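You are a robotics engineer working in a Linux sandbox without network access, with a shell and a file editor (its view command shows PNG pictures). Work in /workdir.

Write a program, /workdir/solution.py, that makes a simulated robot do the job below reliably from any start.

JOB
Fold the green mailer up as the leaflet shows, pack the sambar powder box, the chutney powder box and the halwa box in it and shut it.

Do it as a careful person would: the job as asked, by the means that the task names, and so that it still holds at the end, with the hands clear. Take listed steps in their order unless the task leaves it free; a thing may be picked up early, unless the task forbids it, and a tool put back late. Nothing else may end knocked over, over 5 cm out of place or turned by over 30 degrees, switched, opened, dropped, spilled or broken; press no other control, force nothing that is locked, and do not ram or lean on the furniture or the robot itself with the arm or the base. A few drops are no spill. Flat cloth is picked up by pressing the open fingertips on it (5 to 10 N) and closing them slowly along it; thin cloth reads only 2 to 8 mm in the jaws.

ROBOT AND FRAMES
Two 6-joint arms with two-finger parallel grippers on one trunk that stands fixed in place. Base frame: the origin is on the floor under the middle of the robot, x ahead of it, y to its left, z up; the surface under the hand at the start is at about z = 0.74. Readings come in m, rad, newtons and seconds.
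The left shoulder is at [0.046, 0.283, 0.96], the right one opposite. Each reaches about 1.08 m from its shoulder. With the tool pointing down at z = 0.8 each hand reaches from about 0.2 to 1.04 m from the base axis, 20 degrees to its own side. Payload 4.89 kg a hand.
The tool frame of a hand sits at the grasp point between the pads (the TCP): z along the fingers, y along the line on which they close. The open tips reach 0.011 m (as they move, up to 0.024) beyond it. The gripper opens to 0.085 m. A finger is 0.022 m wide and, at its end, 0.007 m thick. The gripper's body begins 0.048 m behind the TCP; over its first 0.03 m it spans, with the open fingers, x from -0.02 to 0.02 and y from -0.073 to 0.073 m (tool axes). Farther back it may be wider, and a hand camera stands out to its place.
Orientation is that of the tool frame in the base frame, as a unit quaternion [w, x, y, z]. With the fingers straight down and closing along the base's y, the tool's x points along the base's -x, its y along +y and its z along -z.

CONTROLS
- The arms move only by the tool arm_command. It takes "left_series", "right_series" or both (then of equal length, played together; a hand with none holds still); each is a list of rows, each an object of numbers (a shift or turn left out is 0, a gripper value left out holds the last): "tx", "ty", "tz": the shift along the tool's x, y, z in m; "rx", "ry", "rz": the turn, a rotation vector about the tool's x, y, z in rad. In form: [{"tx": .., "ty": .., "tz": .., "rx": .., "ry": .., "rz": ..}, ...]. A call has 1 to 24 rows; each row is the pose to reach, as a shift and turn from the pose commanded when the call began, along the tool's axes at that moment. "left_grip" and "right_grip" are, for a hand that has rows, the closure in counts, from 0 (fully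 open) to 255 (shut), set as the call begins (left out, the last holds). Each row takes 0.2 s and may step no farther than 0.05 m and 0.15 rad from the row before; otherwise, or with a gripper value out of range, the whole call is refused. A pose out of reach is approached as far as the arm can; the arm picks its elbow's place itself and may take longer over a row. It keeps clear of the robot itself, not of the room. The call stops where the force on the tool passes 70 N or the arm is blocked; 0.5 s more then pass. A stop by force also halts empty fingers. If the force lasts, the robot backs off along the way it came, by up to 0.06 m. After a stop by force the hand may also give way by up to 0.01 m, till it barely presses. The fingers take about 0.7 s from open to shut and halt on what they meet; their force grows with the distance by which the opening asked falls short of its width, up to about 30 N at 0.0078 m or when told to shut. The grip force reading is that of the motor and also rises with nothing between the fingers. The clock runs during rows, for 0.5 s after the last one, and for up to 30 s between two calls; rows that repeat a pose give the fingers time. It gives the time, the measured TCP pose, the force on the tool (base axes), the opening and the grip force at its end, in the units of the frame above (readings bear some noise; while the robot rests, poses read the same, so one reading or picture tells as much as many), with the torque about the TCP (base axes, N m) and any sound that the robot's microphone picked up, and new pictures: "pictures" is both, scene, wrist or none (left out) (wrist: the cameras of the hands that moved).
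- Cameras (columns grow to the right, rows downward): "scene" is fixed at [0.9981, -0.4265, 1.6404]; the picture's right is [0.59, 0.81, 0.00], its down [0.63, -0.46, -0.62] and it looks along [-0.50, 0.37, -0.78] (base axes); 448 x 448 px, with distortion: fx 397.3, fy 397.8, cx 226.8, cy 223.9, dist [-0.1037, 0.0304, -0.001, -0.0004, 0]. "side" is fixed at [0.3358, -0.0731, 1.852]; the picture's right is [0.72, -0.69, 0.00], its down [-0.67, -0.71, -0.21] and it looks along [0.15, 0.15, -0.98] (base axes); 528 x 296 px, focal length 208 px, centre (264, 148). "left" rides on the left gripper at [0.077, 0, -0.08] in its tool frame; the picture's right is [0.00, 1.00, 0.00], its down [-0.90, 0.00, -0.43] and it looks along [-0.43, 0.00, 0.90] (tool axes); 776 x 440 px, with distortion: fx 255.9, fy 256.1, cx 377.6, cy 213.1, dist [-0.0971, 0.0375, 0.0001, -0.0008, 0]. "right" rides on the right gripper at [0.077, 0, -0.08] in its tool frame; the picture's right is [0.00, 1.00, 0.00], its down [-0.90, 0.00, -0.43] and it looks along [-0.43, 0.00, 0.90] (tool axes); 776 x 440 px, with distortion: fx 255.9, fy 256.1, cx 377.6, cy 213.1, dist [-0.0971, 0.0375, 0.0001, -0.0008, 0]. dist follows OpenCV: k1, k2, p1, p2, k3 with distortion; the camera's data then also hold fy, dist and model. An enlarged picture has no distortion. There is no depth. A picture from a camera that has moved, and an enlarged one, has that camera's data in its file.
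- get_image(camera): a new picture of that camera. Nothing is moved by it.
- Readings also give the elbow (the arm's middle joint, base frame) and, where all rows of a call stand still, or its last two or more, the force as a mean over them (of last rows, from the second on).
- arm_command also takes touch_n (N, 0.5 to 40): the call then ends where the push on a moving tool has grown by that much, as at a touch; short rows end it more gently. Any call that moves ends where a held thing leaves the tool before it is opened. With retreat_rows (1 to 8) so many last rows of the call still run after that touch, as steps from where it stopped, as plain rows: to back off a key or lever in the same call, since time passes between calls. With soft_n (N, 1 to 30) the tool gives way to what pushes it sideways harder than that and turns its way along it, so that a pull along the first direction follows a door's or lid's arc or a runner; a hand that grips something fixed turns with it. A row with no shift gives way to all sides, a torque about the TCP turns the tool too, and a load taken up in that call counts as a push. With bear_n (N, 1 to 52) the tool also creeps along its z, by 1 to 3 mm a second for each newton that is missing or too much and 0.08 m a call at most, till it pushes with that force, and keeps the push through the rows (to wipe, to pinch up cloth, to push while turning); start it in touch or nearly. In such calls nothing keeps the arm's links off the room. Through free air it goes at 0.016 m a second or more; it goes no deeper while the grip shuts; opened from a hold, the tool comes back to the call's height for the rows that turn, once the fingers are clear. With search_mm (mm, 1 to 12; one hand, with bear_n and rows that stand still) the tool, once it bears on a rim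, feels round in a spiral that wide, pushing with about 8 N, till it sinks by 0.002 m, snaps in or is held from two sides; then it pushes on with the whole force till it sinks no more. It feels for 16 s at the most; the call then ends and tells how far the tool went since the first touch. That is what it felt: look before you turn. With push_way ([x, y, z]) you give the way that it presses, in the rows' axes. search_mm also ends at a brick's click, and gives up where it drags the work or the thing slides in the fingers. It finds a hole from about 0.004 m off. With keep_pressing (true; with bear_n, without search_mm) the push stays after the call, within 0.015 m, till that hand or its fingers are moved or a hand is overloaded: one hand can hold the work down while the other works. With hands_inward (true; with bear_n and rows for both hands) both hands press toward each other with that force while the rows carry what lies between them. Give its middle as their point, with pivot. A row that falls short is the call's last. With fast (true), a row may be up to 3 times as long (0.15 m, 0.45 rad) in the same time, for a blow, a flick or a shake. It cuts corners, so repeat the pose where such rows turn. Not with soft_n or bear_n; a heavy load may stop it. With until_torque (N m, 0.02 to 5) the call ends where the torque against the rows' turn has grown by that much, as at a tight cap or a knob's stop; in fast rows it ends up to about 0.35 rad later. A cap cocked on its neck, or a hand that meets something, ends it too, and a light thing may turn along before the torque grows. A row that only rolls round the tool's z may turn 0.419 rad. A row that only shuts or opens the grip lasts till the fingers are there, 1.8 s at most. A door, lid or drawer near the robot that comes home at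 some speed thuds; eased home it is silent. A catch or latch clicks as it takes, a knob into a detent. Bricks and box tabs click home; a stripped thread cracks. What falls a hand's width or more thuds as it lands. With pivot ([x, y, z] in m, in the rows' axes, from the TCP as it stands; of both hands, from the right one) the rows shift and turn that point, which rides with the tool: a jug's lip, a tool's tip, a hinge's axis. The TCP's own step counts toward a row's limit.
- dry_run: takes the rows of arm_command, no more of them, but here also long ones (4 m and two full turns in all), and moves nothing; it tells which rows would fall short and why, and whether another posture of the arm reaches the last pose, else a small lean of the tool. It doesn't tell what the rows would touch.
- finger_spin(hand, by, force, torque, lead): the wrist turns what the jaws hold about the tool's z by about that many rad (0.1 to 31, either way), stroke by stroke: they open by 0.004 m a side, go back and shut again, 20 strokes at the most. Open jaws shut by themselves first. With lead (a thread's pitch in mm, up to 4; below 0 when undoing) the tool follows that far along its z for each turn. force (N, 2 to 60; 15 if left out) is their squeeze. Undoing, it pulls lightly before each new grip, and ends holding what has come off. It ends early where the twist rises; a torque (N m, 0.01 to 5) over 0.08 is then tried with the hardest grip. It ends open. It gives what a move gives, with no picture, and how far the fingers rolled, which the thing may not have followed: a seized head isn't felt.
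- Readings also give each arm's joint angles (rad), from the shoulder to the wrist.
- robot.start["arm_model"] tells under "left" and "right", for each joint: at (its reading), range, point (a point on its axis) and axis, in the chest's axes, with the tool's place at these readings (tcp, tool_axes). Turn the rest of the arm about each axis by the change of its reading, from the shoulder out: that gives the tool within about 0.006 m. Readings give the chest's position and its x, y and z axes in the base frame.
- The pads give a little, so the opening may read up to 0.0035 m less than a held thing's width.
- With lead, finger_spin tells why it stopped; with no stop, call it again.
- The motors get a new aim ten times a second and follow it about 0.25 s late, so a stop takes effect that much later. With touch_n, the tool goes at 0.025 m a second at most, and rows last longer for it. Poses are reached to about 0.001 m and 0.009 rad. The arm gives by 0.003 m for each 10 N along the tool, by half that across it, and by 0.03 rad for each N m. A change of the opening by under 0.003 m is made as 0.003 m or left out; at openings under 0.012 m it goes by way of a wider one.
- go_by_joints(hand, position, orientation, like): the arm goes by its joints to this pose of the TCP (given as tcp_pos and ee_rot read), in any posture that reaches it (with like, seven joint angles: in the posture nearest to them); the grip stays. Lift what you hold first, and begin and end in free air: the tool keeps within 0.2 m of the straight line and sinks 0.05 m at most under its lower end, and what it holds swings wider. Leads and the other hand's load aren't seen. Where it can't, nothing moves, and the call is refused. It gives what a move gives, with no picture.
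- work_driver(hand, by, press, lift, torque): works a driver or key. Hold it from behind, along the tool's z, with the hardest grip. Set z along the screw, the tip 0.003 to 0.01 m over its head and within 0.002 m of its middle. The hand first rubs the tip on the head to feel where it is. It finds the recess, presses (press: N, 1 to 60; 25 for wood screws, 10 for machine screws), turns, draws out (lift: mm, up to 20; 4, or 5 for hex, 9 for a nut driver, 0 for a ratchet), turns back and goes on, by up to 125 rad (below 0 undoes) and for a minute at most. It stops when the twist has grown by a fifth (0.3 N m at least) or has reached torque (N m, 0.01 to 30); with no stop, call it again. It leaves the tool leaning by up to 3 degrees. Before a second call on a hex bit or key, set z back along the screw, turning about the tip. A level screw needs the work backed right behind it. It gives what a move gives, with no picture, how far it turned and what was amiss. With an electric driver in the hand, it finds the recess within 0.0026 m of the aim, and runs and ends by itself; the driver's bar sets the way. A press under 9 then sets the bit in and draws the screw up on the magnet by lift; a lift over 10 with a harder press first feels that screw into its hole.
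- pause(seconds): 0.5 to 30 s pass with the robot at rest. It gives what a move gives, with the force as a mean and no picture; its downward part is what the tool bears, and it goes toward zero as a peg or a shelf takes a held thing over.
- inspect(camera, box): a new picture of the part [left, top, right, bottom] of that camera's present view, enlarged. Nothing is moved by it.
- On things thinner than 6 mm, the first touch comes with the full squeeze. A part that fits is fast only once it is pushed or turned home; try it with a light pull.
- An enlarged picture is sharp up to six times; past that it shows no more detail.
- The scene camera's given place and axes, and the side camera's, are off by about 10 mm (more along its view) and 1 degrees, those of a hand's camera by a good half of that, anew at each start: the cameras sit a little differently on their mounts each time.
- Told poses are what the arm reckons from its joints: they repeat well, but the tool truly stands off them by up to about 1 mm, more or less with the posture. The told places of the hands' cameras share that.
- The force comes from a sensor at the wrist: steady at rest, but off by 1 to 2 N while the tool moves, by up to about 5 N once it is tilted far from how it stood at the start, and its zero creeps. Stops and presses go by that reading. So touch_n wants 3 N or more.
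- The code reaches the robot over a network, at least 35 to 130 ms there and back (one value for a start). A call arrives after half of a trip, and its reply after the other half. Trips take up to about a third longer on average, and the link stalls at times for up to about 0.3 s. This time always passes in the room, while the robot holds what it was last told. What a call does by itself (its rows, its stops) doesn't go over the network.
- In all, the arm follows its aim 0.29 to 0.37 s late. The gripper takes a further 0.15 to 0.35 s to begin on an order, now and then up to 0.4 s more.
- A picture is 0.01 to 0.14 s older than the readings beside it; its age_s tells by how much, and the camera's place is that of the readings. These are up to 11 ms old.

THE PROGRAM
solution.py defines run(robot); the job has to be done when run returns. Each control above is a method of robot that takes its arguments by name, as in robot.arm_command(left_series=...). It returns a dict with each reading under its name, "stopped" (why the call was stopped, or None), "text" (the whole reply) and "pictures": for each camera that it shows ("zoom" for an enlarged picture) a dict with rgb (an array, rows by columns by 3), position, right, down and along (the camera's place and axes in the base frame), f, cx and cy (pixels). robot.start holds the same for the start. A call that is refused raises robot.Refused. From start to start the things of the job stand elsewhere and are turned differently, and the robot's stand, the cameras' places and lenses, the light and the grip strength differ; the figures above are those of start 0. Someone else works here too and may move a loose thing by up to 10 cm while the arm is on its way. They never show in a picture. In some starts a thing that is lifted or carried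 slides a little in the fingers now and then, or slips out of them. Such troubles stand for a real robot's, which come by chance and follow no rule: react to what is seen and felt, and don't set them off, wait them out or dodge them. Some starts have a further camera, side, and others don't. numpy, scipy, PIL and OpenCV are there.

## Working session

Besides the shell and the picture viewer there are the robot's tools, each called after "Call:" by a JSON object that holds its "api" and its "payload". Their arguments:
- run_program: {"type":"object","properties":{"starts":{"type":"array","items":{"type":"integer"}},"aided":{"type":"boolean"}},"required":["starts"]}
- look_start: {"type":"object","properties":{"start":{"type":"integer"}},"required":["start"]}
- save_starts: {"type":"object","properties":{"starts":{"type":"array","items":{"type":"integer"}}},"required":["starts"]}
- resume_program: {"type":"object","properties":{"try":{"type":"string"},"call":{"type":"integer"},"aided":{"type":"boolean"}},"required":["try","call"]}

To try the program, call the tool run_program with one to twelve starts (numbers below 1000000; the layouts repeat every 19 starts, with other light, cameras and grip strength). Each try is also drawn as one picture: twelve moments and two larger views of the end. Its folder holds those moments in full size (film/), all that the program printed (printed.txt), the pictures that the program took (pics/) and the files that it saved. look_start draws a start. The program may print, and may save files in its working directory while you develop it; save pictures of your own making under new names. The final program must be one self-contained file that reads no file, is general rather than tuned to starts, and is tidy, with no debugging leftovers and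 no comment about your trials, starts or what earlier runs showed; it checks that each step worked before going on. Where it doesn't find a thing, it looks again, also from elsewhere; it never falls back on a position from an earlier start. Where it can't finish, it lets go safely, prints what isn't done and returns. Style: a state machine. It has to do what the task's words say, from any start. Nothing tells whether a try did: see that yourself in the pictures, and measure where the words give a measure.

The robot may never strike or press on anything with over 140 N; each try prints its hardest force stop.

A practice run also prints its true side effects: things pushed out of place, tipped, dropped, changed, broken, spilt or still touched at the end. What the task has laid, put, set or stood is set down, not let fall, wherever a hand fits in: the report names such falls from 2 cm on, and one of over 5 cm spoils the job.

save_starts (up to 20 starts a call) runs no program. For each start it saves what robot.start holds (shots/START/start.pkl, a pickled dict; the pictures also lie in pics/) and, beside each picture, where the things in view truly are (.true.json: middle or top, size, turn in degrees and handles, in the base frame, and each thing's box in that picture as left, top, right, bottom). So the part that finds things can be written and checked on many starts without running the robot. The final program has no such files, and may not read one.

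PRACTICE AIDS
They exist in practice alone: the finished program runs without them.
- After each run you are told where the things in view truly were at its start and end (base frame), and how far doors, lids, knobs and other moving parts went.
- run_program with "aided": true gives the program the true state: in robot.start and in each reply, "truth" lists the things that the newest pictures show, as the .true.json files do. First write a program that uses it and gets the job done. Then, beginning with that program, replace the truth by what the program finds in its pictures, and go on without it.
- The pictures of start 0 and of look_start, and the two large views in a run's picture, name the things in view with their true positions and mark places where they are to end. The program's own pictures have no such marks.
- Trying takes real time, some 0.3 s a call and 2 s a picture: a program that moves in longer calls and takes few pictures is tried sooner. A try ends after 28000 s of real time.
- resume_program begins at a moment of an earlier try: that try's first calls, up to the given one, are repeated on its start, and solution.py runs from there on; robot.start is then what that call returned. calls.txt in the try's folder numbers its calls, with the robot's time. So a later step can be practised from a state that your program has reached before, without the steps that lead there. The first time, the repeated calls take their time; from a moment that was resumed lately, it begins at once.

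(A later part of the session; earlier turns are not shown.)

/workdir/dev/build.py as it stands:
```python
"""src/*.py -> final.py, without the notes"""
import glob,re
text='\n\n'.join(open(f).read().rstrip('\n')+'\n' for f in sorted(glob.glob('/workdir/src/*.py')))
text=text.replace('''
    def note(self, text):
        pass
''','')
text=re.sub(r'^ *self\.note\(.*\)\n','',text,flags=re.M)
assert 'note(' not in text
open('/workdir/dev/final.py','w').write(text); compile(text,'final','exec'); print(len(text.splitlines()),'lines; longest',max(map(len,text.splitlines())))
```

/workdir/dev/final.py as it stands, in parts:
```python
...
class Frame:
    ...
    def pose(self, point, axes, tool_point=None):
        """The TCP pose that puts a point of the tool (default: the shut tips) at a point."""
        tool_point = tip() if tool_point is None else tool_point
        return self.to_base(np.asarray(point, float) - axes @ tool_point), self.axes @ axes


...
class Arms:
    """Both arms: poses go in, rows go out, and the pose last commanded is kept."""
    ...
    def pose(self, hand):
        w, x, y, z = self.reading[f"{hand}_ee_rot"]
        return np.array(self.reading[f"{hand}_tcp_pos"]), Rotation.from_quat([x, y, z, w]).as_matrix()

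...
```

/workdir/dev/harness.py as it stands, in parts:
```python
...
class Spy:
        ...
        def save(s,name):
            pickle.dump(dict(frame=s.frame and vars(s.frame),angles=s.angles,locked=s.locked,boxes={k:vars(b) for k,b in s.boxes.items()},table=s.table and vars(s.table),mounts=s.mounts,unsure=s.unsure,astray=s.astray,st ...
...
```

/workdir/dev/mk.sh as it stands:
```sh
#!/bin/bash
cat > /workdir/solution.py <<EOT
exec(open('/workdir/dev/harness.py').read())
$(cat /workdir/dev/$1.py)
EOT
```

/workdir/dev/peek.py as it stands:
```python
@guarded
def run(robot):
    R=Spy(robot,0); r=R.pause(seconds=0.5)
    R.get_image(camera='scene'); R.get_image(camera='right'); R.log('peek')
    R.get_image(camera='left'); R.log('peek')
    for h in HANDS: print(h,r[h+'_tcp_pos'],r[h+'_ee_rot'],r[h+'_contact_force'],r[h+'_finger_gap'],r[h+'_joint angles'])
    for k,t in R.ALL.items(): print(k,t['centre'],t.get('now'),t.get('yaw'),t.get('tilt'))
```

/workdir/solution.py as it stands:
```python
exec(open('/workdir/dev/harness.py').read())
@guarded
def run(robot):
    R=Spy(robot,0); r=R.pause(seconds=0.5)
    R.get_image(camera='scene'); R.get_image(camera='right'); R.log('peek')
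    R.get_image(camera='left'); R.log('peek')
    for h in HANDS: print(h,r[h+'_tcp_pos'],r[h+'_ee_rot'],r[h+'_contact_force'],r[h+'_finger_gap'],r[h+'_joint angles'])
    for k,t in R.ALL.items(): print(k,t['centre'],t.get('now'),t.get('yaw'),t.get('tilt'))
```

```bash
cd /workdir && sed -i "s/    for k,t in R.ALL.items.*//" dev/peek.py && bash dev/mk.sh peek && cat src/60_packing.py src/70_closing.py
```

```text
# ---------------------------------------------------------------- packing

TRAY_LEAN = 15.0                        # degrees by which a hand in the tray leans away from the open lid
TRAY_AXES = attitude(-90, TRAY_LEAN, -90)
BOX_Y, CROSSING_Y = 3.5, -6.0           # mm; where the boxes lie, and where they pass the open lid
GRIP_HEIGHT = 10.0                      # mm from a held box's bottom to the fingertips


def facing(hand, box):
    """Of a box's two frames, the one that the wrist reaches more easily."""
    return Frame(box.x, box.y, wrap(2 * box.yaw, 2 * (ROLL_MIDDLE[hand] - 90)) / 2)


def gripping(frame, name, z, lean=TRAY_LEAN):
    """The pose of a hand that holds a box across its width, z above the table."""
    return frame.pose((0, 0, GRIP_HEIGHT + z), attitude(-90, lean, -90), tip(BOXES[name][1]))


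class Packing(Folding):
    """The moves with the boxes."""

    def hand_for(self, name):
        return "left" if self.boxes[name].y > self.frame.y else "right"

    def lean_for(self, hand, name):
        """The lean with which a hand reaches a box without folding the arm too far."""
        box = facing(hand, self.boxes[name])
        room = {lean: min(arm_span(hand, gripping(box, name, 0, lean)), 0.175) for lean in (TRAY_LEAN, 0.0, -12.0, 24.0, -24.0)}
        return max(room, key=room.get)

    def see_box(self, hand, name, near, z=0.0):
        """Where a box is, if it is close to where it is expected (z: of its bottom); else None."""
        view = self.views(hand)[0]
        fits = [fit_box(view, name, near, BOX_HEIGHT + z, 15.0, 18.0, size) for size in span(0.93, 1.05, 0.02)]
        box, contrast = max(fits, key=lambda fit: fit[1])
        self.note(f"{name} seen {near.from_base(box.origin)[:2]} {box.yaw - near.yaw:.1f} contrast {contrast:.2f}")
        return box if contrast > CLEAR else None

    def find_box(self, name):
        """Look for a box from above its last known place, then all over the table."""
        self.astray.add(name)
        last = [(self.boxes[name].x, self.boxes[name].y)] if name in self.boxes else []
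        for x, y in last + [(0.5, 0.4), (0.5, -0.4), (0.75, 0.35), (0.75, -0.35), (0.4, 0.1), (0.7, -0.1)]:
            hand = "left" if y > 0 else "right"
            pose = looking_at(np.array([x, y, TABLE_Z]), -SIDES[hand] * 150.0, 68.0, 0.42)
            self.locate(search_boxes(self.views_from({hand: pose}, 290.0), BOXES), [name])
            self.follow(hand, [self.station(hand)])
            if name not in self.astray:
                return
        raise Trouble(f"the {name} box is nowhere to be seen")

    def locate(self, found, names):
        for name in found.keys() & names:
            self.boxes[name] = found[name]
            self.astray.discard(name)

    def in_tray(self):
        """name: place along the tray, for the boxes that were last known to be in it."""
        places = {name: self.frame.from_base(box.origin) for name, box in self.boxes.items()}
        return {name: x for name, (x, y, _) in places.items() if abs(x) < HALF_LENGTH and abs(y) < HALF_WIDTH}

    def see_tray(self):
        """Look into the tray for the boxes that may be there."""
        names = self.astray | self.in_tray().keys()
        if names:
            views = self.views_from({"right": looking_at(self.frame.origin, self.frame.yaw - 90.0, 76.0, 0.41)}, 290.0)
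            guesses = [self.frame.moved(x, 0.0) for x in (-50, 0, 50)]
            heights = CARD + BOX_HEIGHT * np.array([1.0, 1.5, 2.0])
            self.locate(search_boxes(views, names, guesses, heights, 27.0), names)
            self.follow("right", [self.station("right")])
            self.note(f"tray {[(name, self.frame.from_base(self.boxes[name].origin)[:2], round(wrap(2 * (self.boxes[name].yaw - self.frame.yaw)) / 2)) for name in names]} {self.astray}")

    def pick(self, hand, name):
        """Take a box across its width; tells whether it is in the fingers."""
        width, lean = BOXES[name][1], self.lean_for(hand, name)
        box = facing(hand, self.boxes[name])
        self.follow(hand, self.over(hand, gripping(box, name, 45, lean), 110.0 if abs(box.y) > 0.3 else 280.0), width + 26)
        box = self.see_box(hand, name, box)
        if box:
            self.follow(hand, [gripping(box, name, 22, lean)])
            touched = self.arms.go(hand, [gripping(box, name, 0, lean)], touch_n=5.0)
            seen = self.see_box(hand, name, box)
            if seen and not touched and seen.is_near(box, 9.0, 6.0):
                self.follow(hand, [gripping(seen, name, 0, lean)] * 3, width - 7)
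                self.note(f"gripped {self.arms.gap(hand):.1f} lean {lean}")
                if abs(self.arms.gap(hand) - width) < 3.0:
                    self.boxes[name] = seen
                    self.arms.carrying[hand] = name, lean
                    return True
                self.arms.grip(hand, width + 20)
        self.shift(hand, 60 * UP)
        self.astray.add(name)
        return False

    def holding(self, hand, frame, z):
        name, lean = self.arms.carrying[hand]
        return gripping(frame, name, z, lean)

    def holds_box(self, hand):
        return abs(self.arms.gap(hand) - BOXES[self.arms.carrying[hand][0]][1]) < 4.0

    def carry(self, hand, poses):
        if self.arms.go(hand, poses) or not self.holds_box(hand):
            raise Trouble(f"the {self.arms.carrying[hand][0]} box is no longer held")

    def set_down(self, hand, frame, height=10.0, lowest=-5.0, opening=16.0):
        """Lower the held box from a height till it stands or can go no lower, and open the fingers."""
        self.carry(hand, [self.holding(hand, frame, height)])
        self.arms.go(hand, [self.holding(hand, frame, lowest)], touch_n=4.0)
        name, lean = self.arms.carrying.pop(hand)
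        self.note(f"down {self.where(hand, tip(BOXES[name][1]))}")
        self.arms.grip(hand, BOXES[name][1] + opening)
        self.follow(hand, [gripping(frame, name, height + 14, lean)])
        self.boxes[name] = frame
        self.astray.add(name)

    def set_aside(self, name):
        """Move a box to a free spot beside the working room, from which it is easily taken."""
        hand, others = self.hand_for(name), [box for key, box in self.boxes.items() if key != name]
        spot = self.table.parking(self.boxes[name], others, self.frame)
        if self.pick(hand, name):
            start = self.boxes[name]
            self.carry(hand, [self.holding(hand, frame, 26) for frame in [start] + start.way_to(spot)[1::2] + [spot]])
            self.set_down(hand, spot)

    def put(self, hand, name, x):
        """Carry the held box past the open lid and lay it in the tray."""
        def at(x, y, z):
            return gripping(self.frame.moved(x, y), name, z)

        beside = SIDES[hand] * 200.0
        self.carry(hand, [gripping(self.boxes[name], name, 30), at(1.4 * beside, CROSSING_Y, 30), at(beside, CROSSING_Y, 30)])
        held = self.see_box(hand, name, self.frame.moved(beside, CROSSING_Y), 30)
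        if held is None:
            raise Trouble(f"the {name} box does not sit right in the fingers")
        off = self.frame.from_base(held.origin)[1] - CROSSING_Y
        off *= abs(off) > 5.0                       # less than this is the camera's error, not a slide
        self.carry(hand, [at(0.9 * beside, CROSSING_Y - off, 78), at(x, CROSSING_Y - off, 78), at(x, BOX_Y - off, 50)])
        between_two = len(self.in_tray()) == 2      # the fingers then stay above the neighbours
        self.set_down(hand, self.frame.moved(x, BOX_Y - off), 30.0, CARD + (12.0 if between_two else -5.0), 5.0)
        self.follow(hand, [at(x, -25, 90)])

    def fetch(self, name, x):
        """Take a box to a place in the tray, or first see to it that it can be taken."""
        hand = self.hand_for(name)
        if self.boxes[name].is_near(self.frame, 190.0, 360.0):
            self.pinch(other(hand), self.frame.moved(-SIDES[hand] * 60.0, 0.0))
            self.unpinch(other(hand))
        elif self.lean_for(hand, name) != TRAY_LEAN:
            self.set_aside(name)
        elif self.pick(hand, name):
            self.put(hand, name, x)

    def put_back(self, hand):
        """Take a box that is still in the fingers back to where it was picked up."""
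        start, (place, axes) = self.boxes[self.arms.carrying[hand][0]], self.arms.pose(hand)
        if abs(place[1]) < 0.29 and self.locked:
            beside = self.holding(hand, self.frame.moved(SIDES[hand] * 280, CROSSING_Y), 78)
            self.carry(hand, [(np.r_[place[:2], beside[0][2]], axes), beside])
        self.carry(hand, [self.holding(hand, start, 30)])
        self.set_down(hand, start)

    def spread(self, hand, x):
        """Go down between the boxes at x, and clear the middle of the tray with the backs of the fingers."""
        def at(x, z, y=BOX_Y + 4.5):
            return self.pose((x, y, z), TRAY_AXES)

        self.follow(hand, [at(x, 95, -25), at(x, 40), at(x, 30)], 0.0)
        self.follow(hand, [at(x, 17), at(-21.5, 17), at(21.5, 17), at(0, 17)], touch_n=14.0)
        self.follow(hand, [at(0, 35), at(0, 95, -25)])

    def gather(self, hand, side):
        """Slide the box at one end away from the wall, with the fingertips on its top."""
        def at(x, y, z):
            return self.pose((side * x, y, z), TRAY_AXES, tip(0, PAD_HALF_WIDTH))

        self.follow(hand, [at(30, -25, 95), at(54, BOX_Y, 55)], 0.0)
        self.follow(hand, [at(58, BOX_Y, 50)])
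        self.touch_down(hand, 32.0)
        level = self.where(hand, tip(0, PAD_HALF_WIDTH))[2] - 1.5
        self.arms.loaded[hand] = True
        self.follow(hand, [at(x, BOX_Y, level) for x in (58, 54, 50, 46, 43, 43)])
        self.arms.loaded[hand] = False
        self.follow(hand, [at(43, BOX_Y, 55), at(20, -25, 95)])
# ---------------------------------------------------------------- closing

STRADDLE_GAP = 46.0


class Closing(Packing):
    """The moves that shut the mailer."""

    def bend_tuck(self, hand, last=110.0):
        """Press on the end of the tuck flap from above, and take it round its crease."""
        axes = attitude(-90)

        def on(angle, sunk):
            late = np.interp(angle, (60, 100), (0, 1))
            return self.pose(self.spot("tuck", 0, END_Y - 7 * late, tuck=angle) - sunk * UP, axes, tip(0, -8 * late))

        first = self.angle("tuck")
        self.expect({"tuck": 63.0})
        self.follow(hand, self.over(hand, on(first, -25), 290.0) + [on(first, -8), on(first, 0), on(first, 3)], 0.0)
        self.arms.loaded[hand] = True
        self.note("on the tuck")
        self.follow(hand, [on(angle, np.interp(angle, (30, 80), (4, 1))) for angle in span(first, last, 6)])
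        self.arms.rest(DWELL)
        self.note("tuck over")
        self.arms.loaded[hand] = False
        self.follow(hand, [on(angle, 0) for angle in span(last - 10, 60, 10)] + [on(55, -50)])

    def fold_wing(self, hand, last):
        side, name = SIDES[hand], f"{hand} wing"
        axes = self.sideways(hand, 58, -10)

        def behind(angle):
            point, panel = on_panel({**self.angles, name: angle}, name, side * (WING_X + 40), 174.0)
            overshoot = np.interp(angle, (0, 60, 100, 150), (0, 4, 0, 10))
            return self.pose(point + overshoot * panel[:, 2], axes, leading_corner(axes, panel[:, 2]))

        def drawn_back(pose, by):
            return pose[0] - by * pose[1][:, 2], pose[1]

        poses = [behind(angle) for angle in span(-40, last, 10)]
        self.expect({name: 95.0})
        self.follow(hand, self.over(hand, drawn_back(poses[0], 0.08), 150.0) + poses, 0.0)
        self.arms.rest(DWELL)
        self.note("wing over")
        self.follow(hand, [behind(angle) for angle in span(140, 80, 20)] + [drawn_back(behind(80), 0.12)])

    def straddle(self, lid, tuck, camera):
        """The pose with one fingertip on the lid and the other on the tuck flap."""
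        angles = {**self.angles, "lid": lid - self.angles["back"], "tuck": tuck}
        front = on_panel(angles, "tuck", 0.0, TUCK_Y + 38)[0]
        corner, panel = on_panel(angles, "lid", 0.0, TUCK_Y)
        along, across = (front - corner) @ panel[:, 1], (front - corner) @ panel[:, 2]
        rear = corner + (along - np.sqrt(STRADDLE_GAP ** 2 - across ** 2)) * panel[:, 1]
        line = unit(front - rear)
        axes = turn("x", np.degrees(np.arctan2(-line[2], -line[1]))) @ attitude(camera)
        return self.pose((front + rear) / 2, axes, tip(STRADDLE_GAP))

    def back_up(self, hand):
        """Stand the fingertips behind the back wall, so that the tray cannot slide away."""
        axes = attitude(90, 30, 90 - 40 * SIDES[hand])
        corner = leading_corner(axes, np.array([0.0, -1.0, 0.0]))
        poses = [self.pose((0, HALF_WIDTH + y, 35), axes, corner) for y in (25, 2)]
        self.follow(hand, self.over(hand, poses[0], 220.0) + poses[1:], 0.0)

    def lower_lid(self, hand):
        """Bring the lid down with the tuck flap held in, so that the flap enters behind the front wall."""
        side = SIDES[hand]
        camera = 90 - 90 * side
        slope, tuck = self.slope(), self.angle("tuck")
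        held_in = max(135.0, slope + 3)

        def through(*keys):
            return [self.straddle(lid, bend, camera) for one, two in zip(keys, keys[1:])
                    for lid, bend in np.linspace(one, two, 1 + int(np.ceil(np.abs(np.subtract(two, one)).max() / 4)))[1:]]

        def on_lid(z):
            return self.pose((0, -21, z), attitude(camera), tip(STRADDLE_GAP, 0, -side * STRADDLE_GAP / 2))

        first = self.straddle(slope, tuck - 8, camera)
        self.follow(hand, self.over(hand, (first[0] - 0.05 * first[1][:, 2], first[1]), 280.0) + [first], STRADDLE_GAP)
        self.arms.loaded[hand] = True
        self.note("astride")
        self.expect({"lid": 180.0 - self.angle("back"), "tuck": 90.0})
        self.follow(hand, through((slope, tuck - 8), (0.6 * slope + 0.4 * held_in, 92), (held_in, 114), (148, 114)))
        self.note("held in")
        self.follow(hand, through((148, 114), (153, 114), (158, 108)), touch_n=16.0)
        self.note("entered")
        self.arms.go(hand, [on_lid(HEIGHT + 11), on_lid(HEIGHT - 1.5)], touch_n=16.0)
        self.arms.rest(DWELL)
        self.note("lowered")
        self.let_go(hand)

    def press_lid(self, hand, force):
        """Press on the lid's front edge; tells whether it went right down."""
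        def at(z):
            return self.pose((0, -38, z), attitude(-90))

        self.follow(hand, self.over(hand, at(105), 170.0) + [at(95)], 0.0)
        self.expect({"lid": 181.0 - self.angle("back"), "tuck": 89.0})
        self.arms.go(hand, [at(HEIGHT - 1.5)], touch_n=force)
        self.arms.rest(DWELL)
        level = self.where(hand, tip())[2]
        self.note(f"pressed to {level:.1f}")
        self.follow(hand, [at(level + 12), at(130)])
        return level < HEIGHT + 4
```

Call:
{"api": "resume_program", "payload": {"try": "063_start223", "call": 220, "aided": true}}

```text
start 223: the program ran to its end; ended at 431 s after 4 calls; force stops 0; side effects: parcel front is still touched; picture: runs/065_start223/film.png
truly, at the start (base frame, m): green mailer middle [0.414, -0.079, 0.741], turned -83.0 degrees; sambar powder box middle [0.382, 0.271, 0.75], turned 118.0 degrees; green mailer inside top [0.418, -0.078, 0.743], turned -83.0 degrees; chutney powder box middle [0.63, 0.188, 0.75], turned 42.0 degrees; halwa box middle [0.382, -0.38, 0.75], turned -105.0 degrees; green mailer right inner wall middle [0.44, -0.286, 0.741], turned to 0.0 degrees (shut 90.0, open 0.0); green mailer right wall top middle [0.436, -0.252, 0.741], turned to 0.0 degrees (shut 90.0, open 0.0); green mailer right back ear middle [0.521, -0.199, 0.741], turned to 0.0 degrees (shut 90.0, open 0.0); green mailer right outer wall middle [0.432, -0.218, 0.741], turned to -0.0 degrees (shut 90.0, open 0.0); green mailer right lid wing middle [0.611, -0.176, 0.741], turned to 0.0 degrees (shut 90.0, open 0.0); green mailer left lid wing middle [0.582, 0.063, 0.741], turned to 0.0 degrees (shut 90.0, open 0.0); green mailer left back ear middle [0.488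, 0.063, 0.741], turned to 0.0 degrees (shut 90.0, open 0.0); green mailer right front ear middle [0.341, -0.221, 0.741], turned to -0.0 degrees (shut 90.0, open 0.0); green mailer left inner wall middle [0.389, 0.129, 0.741], turned to 0.0 degrees (shut 90.0, open 0.0); green mailer left wall top middle [0.393, 0.095, 0.741], turned to 0.0 degrees (shut 90.0, open 0.0); green mailer left outer wall middle [0.397, 0.06, 0.741], turned to -0.0 degrees (shut 90.0, open 0.0)
truly, at the end (base frame, m): green mailer middle [0.469, -0.004, 0.742], turned -91.0 degrees; sambar powder box middle [0.438, 0.406, 0.75], turned 180.0 degrees; green mailer inside top [0.473, -0.004, 0.743], turned -91.0 degrees; chutney powder box middle [0.627, 0.405, 0.75], turned 0.0 degrees; halwa box middle [0.382, -0.38, 0.75], turned -105.0 degrees; green mailer left front ear middle [0.436, 0.102, 0.772], turned to 88.8 degrees (shut 90.0, open 0.0); green mailer front wall middle [0.408, -0.003, 0.773], turned to 89.6 degrees (shut 90.0, open 0.0); green mailer right lid wing middle [0.537, -0.125, 0.864], turned to 0.3 degrees (shut 90.0, open 0.0); green mailer right front ear middle [0.433, -0.109, 0.772], turned to 88.5 degrees (shut 90.0, open 0.0); green mailer right back ear middle [0.504, -0.11, 0.775], turned to 87.8 degrees (shut 90.0, open 0.0); green mailer left back ear middle [0.507, 0.101, 0.775], turned to 89.4 degrees (shut 90.0, open 0.0); green mailer left outer wall middle [0.47, 0.136, 0.742], turned to 0.4 degrees (shut 90.0, open 0.0); green mailer right outer wall middle [0.467, -0.144, 0.742], turned to 0.0 degrees (shut 90.0, open 0.0); green mailer back wall middle [0.533, -0.005, 0.773], turned to 83.4 degrees (shut 90.0, open 0.0); green mailer right wall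 top middle [0.466, -0.179, 0.742], turned to -0.0 degrees (shut 90.0, open 0.0); green mailer left wall top middle [0.471, 0.171, 0.742], turned to 1.0 degrees (shut 90.0, open 0.0)
truly, parts that move: green mailer right inner wall turns from 90 (shut) to 0 (open) degrees: 0 at the start, 0 to 0.2 on the way, 0.2 at the end; green mailer right wall top turns from 90 (shut) to 0 (open) degrees: 0 at the start, 0 to 0 on the way, -0 at the end; green mailer right back ear turns from 90 (shut) to 0 (open) degrees: 0 at the start, 0 to 87.8 on the way, 87.8 at the end; green mailer right outer wall turns from 90 (shut) to 0 (open) degrees: -0 at the start, -0 to 0.1 on the way, 0 at the end; green mailer right lid wing turns from 90 (shut) to 0 (open) degrees: 0 at the start, 0 to 0.3 on the way, 0.3 at the end; green mailer left lid wing turns from 90 (shut) to 0 (open) degrees: 0 at the start, 0 to 0.4 on the way, 0.4 at the end; green mailer left back ear turns from 90 (shut) to 0 (open) degrees: 0 at the start, 0 to 89.4 on the way, 89.4 at the end; green mailer right front ear turns from 90 (shut) to 0 (open) degrees: -0 at the start, -0 to 88.5 on the way, 88.5 at the end
```

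Call:
{"api": "resume_program", "payload": {"try": "063_start223", "call": 267, "aided": true}}

```text
start 223: the program ran to its end; ended at 508 s after 4 calls; force stops 0; side effects: parcel front is still touched; parcel right front ear is still touched; parcel right back ear is still touched; picture: runs/066_start223/film.png
truly, at the start (base frame, m): green mailer middle [0.414, -0.079, 0.741], turned -83.0 degrees; sambar powder box middle [0.382, 0.271, 0.75], turned 118.0 degrees; green mailer inside top [0.418, -0.078, 0.743], turned -83.0 degrees; chutney powder box middle [0.63, 0.188, 0.75], turned 42.0 degrees; halwa box middle [0.382, -0.38, 0.75], turned -105.0 degrees; green mailer right inner wall middle [0.44, -0.286, 0.741], turned to 0.0 degrees (shut 90.0, open 0.0); green mailer right wall top middle [0.436, -0.252, 0.741], turned to 0.0 degrees (shut 90.0, open 0.0); green mailer right back ear middle [0.521, -0.199, 0.741], turned to 0.0 degrees (shut 90.0, open 0.0); green mailer right outer wall middle [0.432, -0.218, 0.741], turned to -0.0 degrees (shut 90.0, open 0.0); green mailer right lid wing middle [0.611, -0.176, 0.741], turned to 0.0 degrees (shut 90.0, open 0.0); green mailer left lid wing middle [0.582, 0.063, 0.741], turned to 0.0 degrees (shut 90.0, open 0.0); green mailer left back ear middle [0.488, 0.063, 0.741], turned to 0.0 degrees (shut 90.0, open 0.0); green mailer right front ear middle [0.341, -0.221, 0.741], turned to -0.0 degrees (shut 90.0, open 0.0); green mailer left inner wall middle [0.389, 0.129, 0.741], turned to 0.0 degrees (shut 90.0, open 0.0); green mailer left wall top middle [0.393, 0.095, 0.741], turned to 0.0 degrees (shut 90.0, open 0.0); green mailer left outer wall middle [0.397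, 0.06, 0.741], turned to -0.0 degrees (shut 90.0, open 0.0)
truly, at the end (base frame, m): green mailer middle [0.466, -0.004, 0.742], turned -91.0 degrees; sambar powder box middle [0.438, 0.406, 0.75], turned 180.0 degrees; green mailer inside top [0.47, -0.005, 0.743], turned -91.0 degrees; chutney powder box middle [0.627, 0.405, 0.75], turned 0.0 degrees; halwa box middle [0.382, -0.38, 0.75], turned -105.0 degrees; green mailer right back ear middle [0.512, -0.111, 0.78], turned to 88.3 degrees (shut 90.0, open 0.0); green mailer right front ear middle [0.431, -0.11, 0.772], turned to 86.8 degrees (shut 90.0, open 0.0); green mailer right outer wall middle [0.464, -0.144, 0.742], turned to 0.1 degrees (shut 90.0, open 0.0); green mailer left front ear middle [0.434, 0.101, 0.772], turned to 88.8 degrees (shut 90.0, open 0.0); green mailer front wall middle [0.406, -0.004, 0.773], turned to 90.4 degrees (shut 90.0, open 0.0); green mailer right wall top middle [0.464, -0.179, 0.742], turned to -0.0 degrees (shut 90.0, open 0.0); green mailer right inner wall middle [0.463, -0.214, 0.742], turned to 0.2 degrees (shut 90.0, open 0.0); green mailer left outer wall middle [0.468, 0.136, 0.742], turned to 0.6 degrees (shut 90.0, open 0.0); green mailer right lid wing middle [0.568, -0.126, 0.856], turned to 0.2 degrees (shut 90.0, open 0.0); green mailer left back ear middle [0.515, 0.1, 0.78], turned to 89.3 degrees (shut 90.0, open 0.0); green mailer back wall middle [0.539, -0.005, 0.771], turned to 67.6 degrees (shut 90.0, open 0.0)
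truly, parts that move: green mailer right inner wall turns from 90 (shut) to 0 (open) degrees: 0 at the start, 0 to 0.2 on the way, 0.2 at the end; green mailer right wall top turns from 90 (shut) to 0 (open) degrees: 0 at the start, 0 to 0 on the way, -0 at the end; green mailer right back ear turns from 90 (shut) to 0 (open) degrees: 0 at the start, 0 to 98.4 on the way, 88.3 at the end; green mailer right outer wall turns from 90 (shut) to 0 (open) degrees: -0 at the start, -0 to 0.2 on the way, 0.1 at the end; green mailer right lid wing turns from 90 (shut) to 0 (open) degrees: 0 at the start, 0 to 0.3 on the way, 0.2 at the end; green mailer left lid wing turns from 90 (shut) to 0 (open) degrees: 0 at the start, 0 to 0.4 on the way, 0.4 at the end; green mailer left back ear turns from 90 (shut) to 0 (open) degrees: 0 at the start, 0 to 89.4 on the way, 89.3 at the end; green mailer right front ear turns from 90 (shut) to 0 (open) degrees: -0 at the start, -0 to 91.1 on the way, 86.8 at the end
```

```bash
cd /workdir && cat runs/065_start223/log.txt runs/066_start223/log.txt | cut -c1-250; ls runs/065_start223/pics runs/066_start223/pics
python - <<'E'
from PIL import Image
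import glob
fs=[]
for r in ('065','066'):
    fs+=glob.glob(f'runs/{r}_start223/pics/*right.png')+glob.glob(f'runs/{r}_start223/pics/*left.png')
W,H=776,440
s=Image.new('RGB',(2*W,2*H))
for i,f in enumerate(fs):
    im=Image.open(f).convert('RGB'); s.paste(im,((i%2)*W,(i//2)*H))
s.save('dev/v.png')
E
```

```text
[3] peek | L[-6.1 -1.  17.7] R[ 0.5 -1.1  0.9] | d[0. 0.] 0.0 t0 | back=83 front=90
[4] peek | L[-6.1 -1.  17.7] R[ 0.5 -1.1  0.9] | d[0. 0.] 0.0 t0 | back=83 front=90
left [0.408, 0.0551, 0.8033] [0.003, 0.712, 0.703, 0.002] [-0.9, 6.1, 17.7] 0.0027 [0.541, 0.36, 0.0, 2.138, 2.505, 1.574, -1.042]
right [0.4627, -0.1318, 0.8756] [0.105, 0.007, 0.994, 0.002] [-1.1, -0.5, 0.9] 0.04 [0.384, 0.162, 0.0, 2.229, 2.59, 1.648, 0.391]
[3] peek | L[-1.5 -3.3 11.5] R[ 1.  -0.4  1.5] | d[0. 0.] 0.0 t0 | back=68 front=90
[4] peek | L[-1.5 -3.3 11.5] R[ 1.  -0.4  1.5] | d[0. 0.] 0.0 t0 | back=68 front=90
left [0.4064, 0.0545, 0.8003] [0.0, 0.712, 0.702, -0.001] [-3.3, 1.5, 11.5] 0.0027 [0.543, 0.365, 0.0, 2.136, 2.501, 1.569, -1.042]
right [0.4737, -0.1081, 0.7884] [0.333, 0.012, 0.943, -0.003] [-0.4, -1.0, 1.5] 0.01 [0.545, 0.614, 0.0, 2.375, 3.587, 1.915, 0.463]
runs/065_start223/pics:
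262_scene.json
262_scene.png
263_right.json
263_right.png
264_left.json
264_left.png

runs/066_start223/pics:
313_scene.json
313_scene.png
314_right.json
314_right.png
315_left.json
315_left.png
```

View /workdir/dev/v.png

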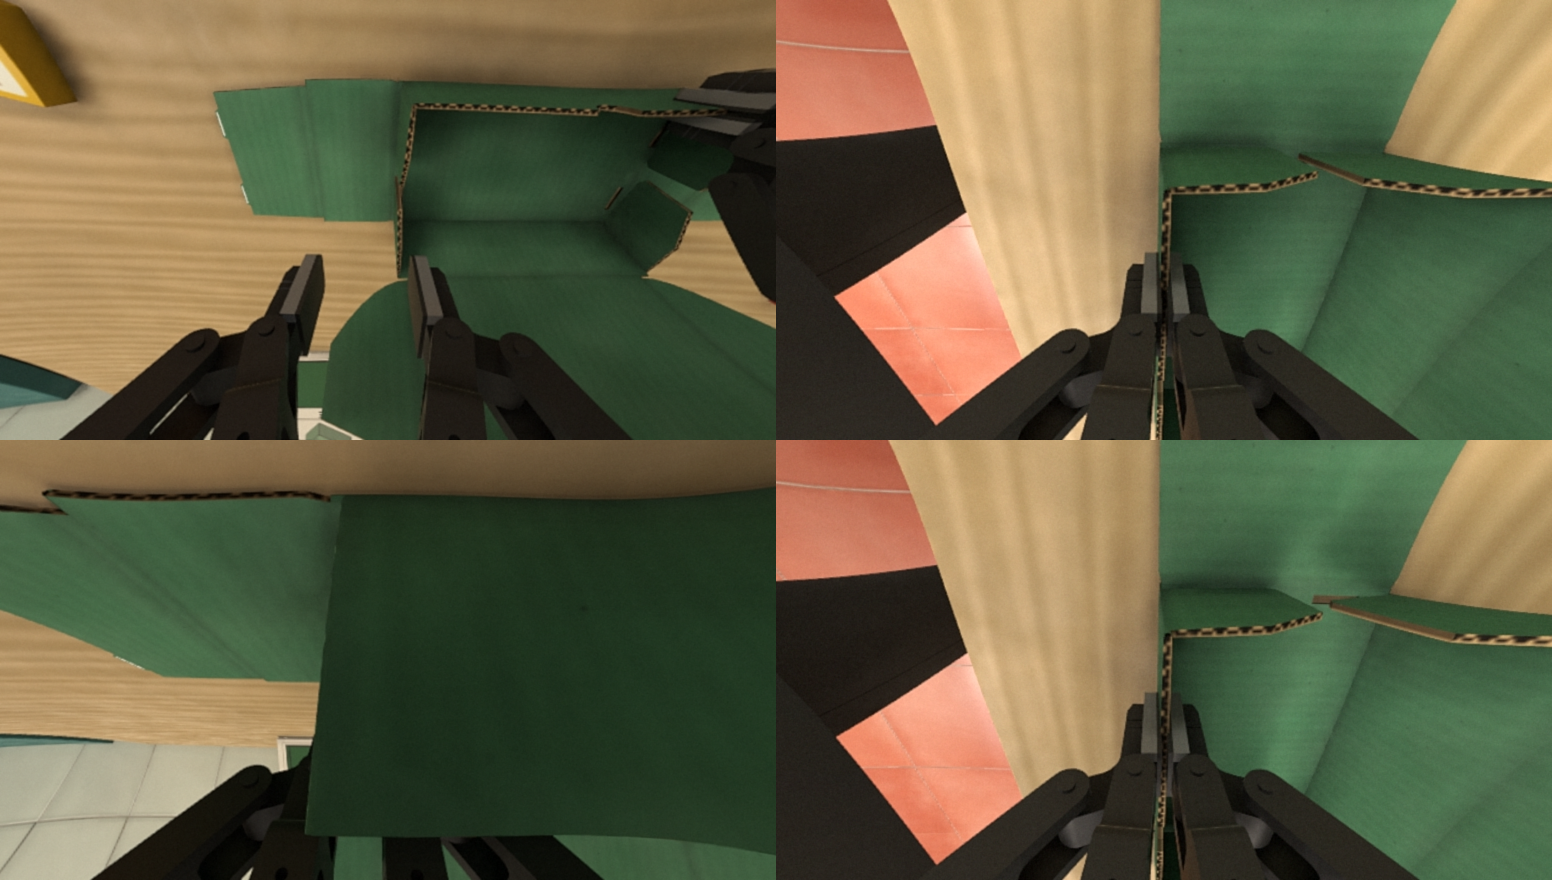

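```bash
cd /workdir && cat > dev/peek2.py <<'E'
@guarded
def run(robot):
    print(robot.start['text'][:1500]); print(robot.start['stopped'])
    a=Arms(robot); 
    place,axes=a.pose('right')
    try:
        a.go('right',[(place+0.002*UP,axes)],a.gap('right')+14)
    except Trouble as t: print(t)
    print(a.reading['text'][:1200])
    try:
        a.go('right',[(place - 0.05 * axes[:, 2], axes), (place - 0.09 * axes[:, 2] + 0.03 * UP, axes)])
    except Trouble as t: print(t)
    print(a.reading['text'][:1200])
E
bash dev/mk.sh peek2
```

```text
(no output)
```

Call:
{"api": "resume_program", "payload": {"try": "063_start223", "call": 267}}

```text
start 223: the program ran to its end; ended at 510 s after 2 calls; force stops 0; side effects: parcel front is still touched; picture: runs/067_start223/film.png
truly, at the start (base frame, m): green mailer middle [0.414, -0.079, 0.741], turned -83.0 degrees; sambar powder box middle [0.382, 0.271, 0.75], turned 118.0 degrees; green mailer inside top [0.418, -0.078, 0.743], turned -83.0 degrees; chutney powder box middle [0.63, 0.188, 0.75], turned 42.0 degrees; halwa box middle [0.382, -0.38, 0.75], turned -105.0 degrees; green mailer right inner wall middle [0.44, -0.286, 0.741], turned to 0.0 degrees (shut 90.0, open 0.0); green mailer right wall top middle [0.436, -0.252, 0.741], turned to 0.0 degrees (shut 90.0, open 0.0); green mailer right back ear middle [0.521, -0.199, 0.741], turned to 0.0 degrees (shut 90.0, open 0.0); green mailer right outer wall middle [0.432, -0.218, 0.741], turned to -0.0 degrees (shut 90.0, open 0.0); green mailer right lid wing middle [0.611, -0.176, 0.741], turned to 0.0 degrees (shut 90.0, open 0.0); green mailer left lid wing middle [0.582, 0.063, 0.741], turned to 0.0 degrees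 (shut 90.0, open 0.0); green mailer left back ear middle [0.488, 0.063, 0.741], turned to 0.0 degrees (shut 90.0, open 0.0); green mailer right front ear middle [0.341, -0.221, 0.741], turned to -0.0 degrees (shut 90.0, open 0.0); green mailer left inner wall middle [0.389, 0.129, 0.741], turned to 0.0 degrees (shut 90.0, open 0.0); green mailer left wall top middle [0.393, 0.095, 0.741], turned to 0.0 degrees (shut 90.0, open 0.0); green mailer left outer wall middle [0.397, 0.06, 0.741], turned to -0.0 degrees (shut 90.0, open 0.0)
truly, at the end (base frame, m): green mailer middle [0.467, -0.004, 0.742], turned -91.0 degrees; sambar powder box middle [0.438, 0.406, 0.75], turned 180.0 degrees; green mailer inside top [0.471, -0.005, 0.743], turned -91.0 degrees; chutney powder box middle [0.627, 0.405, 0.75], turned 0.0 degrees; halwa box middle [0.382, -0.38, 0.75], turned -105.0 degrees; green mailer left front ear middle [0.434, 0.101, 0.772], turned to 88.7 degrees (shut 90.0, open 0.0); green mailer front wall middle [0.406, -0.004, 0.773], turned to 90.1 degrees (shut 90.0, open 0.0); green mailer right front ear middle [0.432, -0.112, 0.772], turned to 84.1 degrees (shut 90.0, open 0.0); green mailer left outer wall middle [0.468, 0.136, 0.742], turned to 0.6 degrees (shut 90.0, open 0.0); green mailer left back ear middle [0.515, 0.1, 0.78], turned to 89.3 degrees (shut 90.0, open 0.0); green mailer left wall top middle [0.469, 0.17, 0.742], turned to 0.9 degrees (shut 90.0, open 0.0); green mailer right back ear middle [0.512, -0.111, 0.78], turned to 87.9 degrees (shut 90.0, open 0.0); green mailer back wall middle [0.539, -0.005, 0.771], turned to 67.7 degrees (shut 90.0, open 0.0); green mailer right lid wing middle [0.569, -0.126, 0.856], turned to 0.2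 degrees (shut 90.0, open 0.0); green mailer right outer wall middle [0.465, -0.144, 0.742], turned to 0.0 degrees (shut 90.0, open 0.0); green mailer right wall top middle [0.464, -0.179, 0.742], turned to -0.0 degrees (shut 90.0, open 0.0)
truly, parts that move: green mailer right inner wall turns from 90 (shut) to 0 (open) degrees: 0 at the start, 0 to 0.2 on the way, 0.2 at the end; green mailer right wall top turns from 90 (shut) to 0 (open) degrees: 0 at the start, 0 to 0 on the way, -0 at the end; green mailer right back ear turns from 90 (shut) to 0 (open) degrees: 0 at the start, 0 to 88.2 on the way, 87.9 at the end; green mailer right outer wall turns from 90 (shut) to 0 (open) degrees: -0 at the start, -0 to 0.1 on the way, 0 at the end; green mailer right lid wing turns from 90 (shut) to 0 (open) degrees: 0 at the start, 0 to 0.2 on the way, 0.2 at the end; green mailer left lid wing turns from 90 (shut) to 0 (open) degrees: 0 at the start, 0 to 0 on the way, 0 at the end; green mailer left back ear turns from 90 (shut) to 0 (open) degrees: 0 at the start, 0 to 89.3 on the way, 89.3 at the end; green mailer right front ear turns from 90 (shut) to 0 (open) degrees: -0 at the start, -0 to 86.7 on the way, 84.1 at the end
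```

```bash
cd /workdir && cat runs/067_start223/log.txt | cut -c1-400
```

```text
time: 506.4
left_tcp_pos: [0.4063, 0.0545, 0.8003]
left_ee_rot: [0.0, 0.712, 0.702, -0.001]
left_contact_force: [-2.3, 1.0, 7.9]
left_mean force: [-3.56, 1.85, 10.84]
left_ft_torque: [-0.36, 0.17, -0.01]
left_finger_gap: 0.0027
left_grip_force: 31.0
left_joint angles: [0.543, 0.365, 0.0, 2.136, 2.501, 1.569, -1.042]
left_elbow: [0.1858, 0.3363, 1.357]
right_tcp_pos: [0.4737, -0.1081, 0.7884]
right_ee_rot: [0.333, 0.012, 0.943, -0.003]
right_contact_force: [-1.2, -0.8, 1.9]
right_mean force: [-0.77, -0.95, 1.9]
right_ft_torque: [0.03, -0.04, 0.09]
right_finger_gap: 0.01
right_grip_force: 0.3
right_joint angles: [0.545, 0.613, 0.0, 2.375, 3.587, 1.915, 0.463]
right_elbow: [0.2658, -0.287, 1.3079]
right joints allow a turn about the tool's z of: [2.618, -3.491]
chest position: [-0.0004, -0.0001, 0.9599]
chest axes: [[1.0, 0.0, 0.0002], [0.0, 1.0, 0.0], [-0.0002, 0.0, 1.0]]
None
a pose is out of reach
time: 508.1
left_tcp_pos: [0.4064, 0.0544, 0.8002]
left_ee_rot: [0.001, 0.712, 0.702, -0.001]
left_contact_force: [-4.4, 2.4, 11.4]
left_ft_torque: [-0.05, 0.14, 0.07]
left_finger_gap: 0.0027
left_grip_force: 30.9
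left_joint angles: [0.543, 0.365, 0.0, 2.138, 2.503, 1.569, -1.042]
left_elbow: [0.1858, 0.3363, 1.357]
right_tcp_pos: [0.4702, -0.1065, 0.7721]
right_ee_rot: [0.327, 0.008, 0.945, -0.001]
right_contact_force: [-1.3, -0.7, 1.0]
right_ft_torque: [0.05, -0.09, 0.09]
right_finger_gap: 0.024
right_grip_force: 0.1
right_joint angles: [0.546, 0.658, 0.0, 2.374, 3.622, 1.904, 0.461]
right_elbow: [0.2792, -0.2791, 1.2959]
right joints allow a turn about the tool's z of: [2.443, -3.491]
chest position: [-0.0004, -0.0001, 0.9599]
chest axes: [[1.0, 0.0, 0.0002], [0.0, 1.0, 0.0], [-0.0002, 0.0, 1.0]]
time: 509.6
left_tcp_pos: [0.4066, 0.0544, 0.8002]
left_ee_rot: [0.001, 0.712, 0.703, -0.001]
left_contact_force: [-2.4, 2.6, 7.6]
left_ft_torque: [-0.58, 0.02, 0.02]
left_finger_gap: 0.0027
left_grip_force: 31.3
left_joint angles: [0.543, 0.365, 0.0, 2.138, 2.505, 1.569, -1.042]
left_elbow: [0.187, 0.3361, 1.3568]
right_tcp_pos: [0.4176, -0.107, 0.8886]
right_ee_rot: [0.333, 0.01, 0.943, -0.002]
right_contact_force: [-1.3, -0.9, 1.1]
right_ft_torque: [0.09, -0.06, 0.08]
right_finger_gap: 0.024
right_grip_force: 0.1
right_joint angles: [0.63, 0.225, 0.0, 2.457, 3.255, 1.96, 0.536]
right_elbow: [0.1331, -0.3579, 1.3742]
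right joints allow a turn about the tool's z of: [2.443, -3.491]
chest position: [-0.0005, -0.0001, 0.9599]
chest axes: [[1.0, -0.0001, 0.0003], [0.0001, 1.0, 0.0], [-0.0003, 0.0, 1.0]]
```

```bash
cd /workdir && cat dev/ed.py; cat dev/smoke.py | head -40; ls runs/059_start103/*.pkl | grep state | tr '\n' ' '; grep "==" runs/059_start103/log.txt | head -40; cat dev/t3.py
```

```text
def sub(path,old,new):
    path='/workdir/'+path; s=open(path).read(); assert old in s,(path,old); open(path,'w').write(s.replace(old,new))
def between(path,a,b,new):
    path='/workdir/'+path; s=open(path).read(); i=s.index(a); k=s.index(b,i) if b else len(s); open(path,'w').write(s[:i]+new+s[k:])
"""runs the final text on an ideal kinematic robot with stubbed seeing; catches slips of the pen and bad rows"""
import pickle,glob,sys,random
exec(open('/workdir/dev/build.py').read())
G={}; exec(compile(open('/workdir/dev/final.py').read(),'/workdir/dev/final.py','exec'),G); globals().update({k:v for k,v in G.items() if not k.startswith('__')})
st=pickle.load(open('/workdir/runs/038_start18/state051.pkl','rb')); look=pickle.load(open('/workdir/runs/043_start18/look138.pkl','rb'))
class Fake:
    class Refused(Exception): pass
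    def __init__(s,p):
        s.start=pickle.load(open('/workdir/shots/18/start.pkl','rb')); s.r={k:v for k,v in s.start.items() if k!='pictures'}; s.n=0; s.t=0; s.p=p
    def arm_command(s,**k):
        s.n+=1; r=dict(s.r,stopped='touch' if 'touch_n' in k else None,text='')
        fn=[f.name for f in __import__('traceback').extract_stack()]
        if {'pick','spread','lower_lid'}&set(fn) or k.get('touch_n')==30: r['stopped']=None
        if 'roll_flap' in fn and random.random()>s.p*12: r['text']='heard: click, click'
        if random.random()<s.p: r['stopped']='force'
        for h in HANDS:
            rows=k.get(h+'_series')
            if not rows: continue
            assert 1<=len(rows)<=24; p0=np.zeros(3); R0=Rotation.identity()
            for x in rows:
                p=np.array([x['tx'],x['ty'],x['tz']]); R=Rotation.from_rotvec([x['rx'],x['ry'],x['rz']])
                assert np.linalg.norm(p-p0)<=0.05 and (R0.inv()*R).magnitude()<=0.15,(fn,p-p0); p0,R0=p,R
            w,*v=r[h+'_ee_rot']; A=Rotation.from_quat([*v,w]); r[h+'_tcp_pos']=list(r[h+'_tcp_pos']+A.apply(p0)); q=(A*R0).as_quat(); r[h+'_ee_rot']=[q[3],*q[:3]]
            if 'slide_blank' in fn and r[h+'_tcp_pos'][2]<0.7688: r[h+'_tcp_pos'][2]=0.7688
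            if h+'_grip' in k: r[h+'_finger_gap']=0.0028 if 'pinch' in fn and k[h+'_grip']==255 else 0.085*(1-k[h+'_grip']/255)+(0.007 if 'pick' in fn else 0)
        s.t+=0.2*len(rows or k['left_series'])+0.5; s.r=r; return r
    def pause(s,seconds): s.n+=1; s.t+=seconds; return dict(s.r,text='',stopped=None)
    def get_image(s,camera): s.n+=1; return {'pictures':{camera:look['pics'][0][1]}}
def trial(p):
    inside={}; parked={}
    def Tab(*a): t=Table.__new__(Table); vars(t).update(st['table']); return t
    def boxes(views,names,guesses=None,*a):
        return dict(inside) if guesses else {**{n:Frame(0.5,y,20) for n,y in zip(BOXES,(0.2,-0.3,0.45)) if n in names},**parked,**inside}
    G.update(fit_shape=lambda v,s,*a,**k:(s,0.9),search_blank=lambda v:Shape(Frame(0.6,-0.1,87),{}),search_angle=lambda v,s,n,l,b:Shape(s.frame,{**s.angles,n:s.angles[n]-(30 if random.random()<5*p else 0)}),search_place=lambda v,s:s,search_boxes=boxes,fit_box=lambda v,n,near,*a:(near,0.5),Table=Tab)
    class J(Job):
        def put(s,h,n,x,*a): super().put(h,n,x,*a); inside[n]=s.frame.moved(x,3)
        def set_aside(s,n): super().set_aside(n); parked[n]=s.boxes[n]
        def spread(s,*a):
            super().spread(*a); inside.update({n:s.frame.moved(np.sign(s.frame.from_base(b.origin)[0])*random.choice((55,66)),3) for n,b in inside.items()})
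        def gather(s,*a):
runs/059_start103/state000.pkl runs/059_start103/state012.pkl runs/059_start103/state029.pkl runs/059_start103/state050.pkl runs/059_start103/state062.pkl runs/059_start103/state071.pkl runs/059_start103/state096.pkl runs/059_start103/state106.pkl runs/059_start103/state123.pkl runs/059_start103/state143.pkl runs/059_start103/state163.pkl runs/059_start103/state183.pkl runs/059_start103/state216.pkl runs/059_start103/state246.pkl runs/059_start103/state267.pkl runs/059_start103/state292.pkl runs/059_start103/state303.pkl runs/059_start103/state328.pkl runs/059_start103/state332.pkl runs/059_start103/state348.pkl runs/059_start103/state364.pkl runs/059_start103/state372.pkl runs/059_start103/state383.pkl runs/059_start103/state393.pkl runs/059_start103/state403.pkl runs/059_start103/state413.pkl runs/059_start103/state423.pkl runs/059_start103/state433.pkl runs/059_start103/state443.pkl runs/059_start103/state453.pkl == survey at call 0, 0 s
== clear at call 12, 14 s
== clear at call 29, 44 s
== clear at call 50, 74 s
== align at call 62, 94 s
== align at call 71, 120 s
== front at call 71, 120 s
== front at call 96, 177 s
== back at call 96, 177 s
== back at call 106, 193 s
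== back at call 123, 225 s
== back at call 143, 268 s
== ears at call 143, 268 s
== ears at call 163, 317 s
== ears at call 183, 367 s
== sides at call 183, 367 s
== sides at call 216, 428 s
== sides at call 246, 476 s
== pack at call 246, 476 s
== pack at call 267, 503 s
== pack at call 292, 539 s
== pack at call 303, 562 s
== pack at call 328, 598 s
== wings at call 332, 608 s
== wings at call 348, 640 s
== wings at call 364, 674 s
== shut at call 364, 674 s
== shut at call 372, 695 s
== shut at call 383, 719 s
== shut at call 393, 747 s
== shut at call 403, 774 s
== shut at call 413, 802 s
== shut at call 423, 827 s
== shut at call 433, 853 s
== shut at call 443, 879 s
== shut at call 453, 901 s
@guarded
def run(robot):
    N=int(open('/workdir/dev/n0').read())
    R,j=dev(robot,N,'059_start103')
    j.tries['shut']=5
    j.run(j.first)
```

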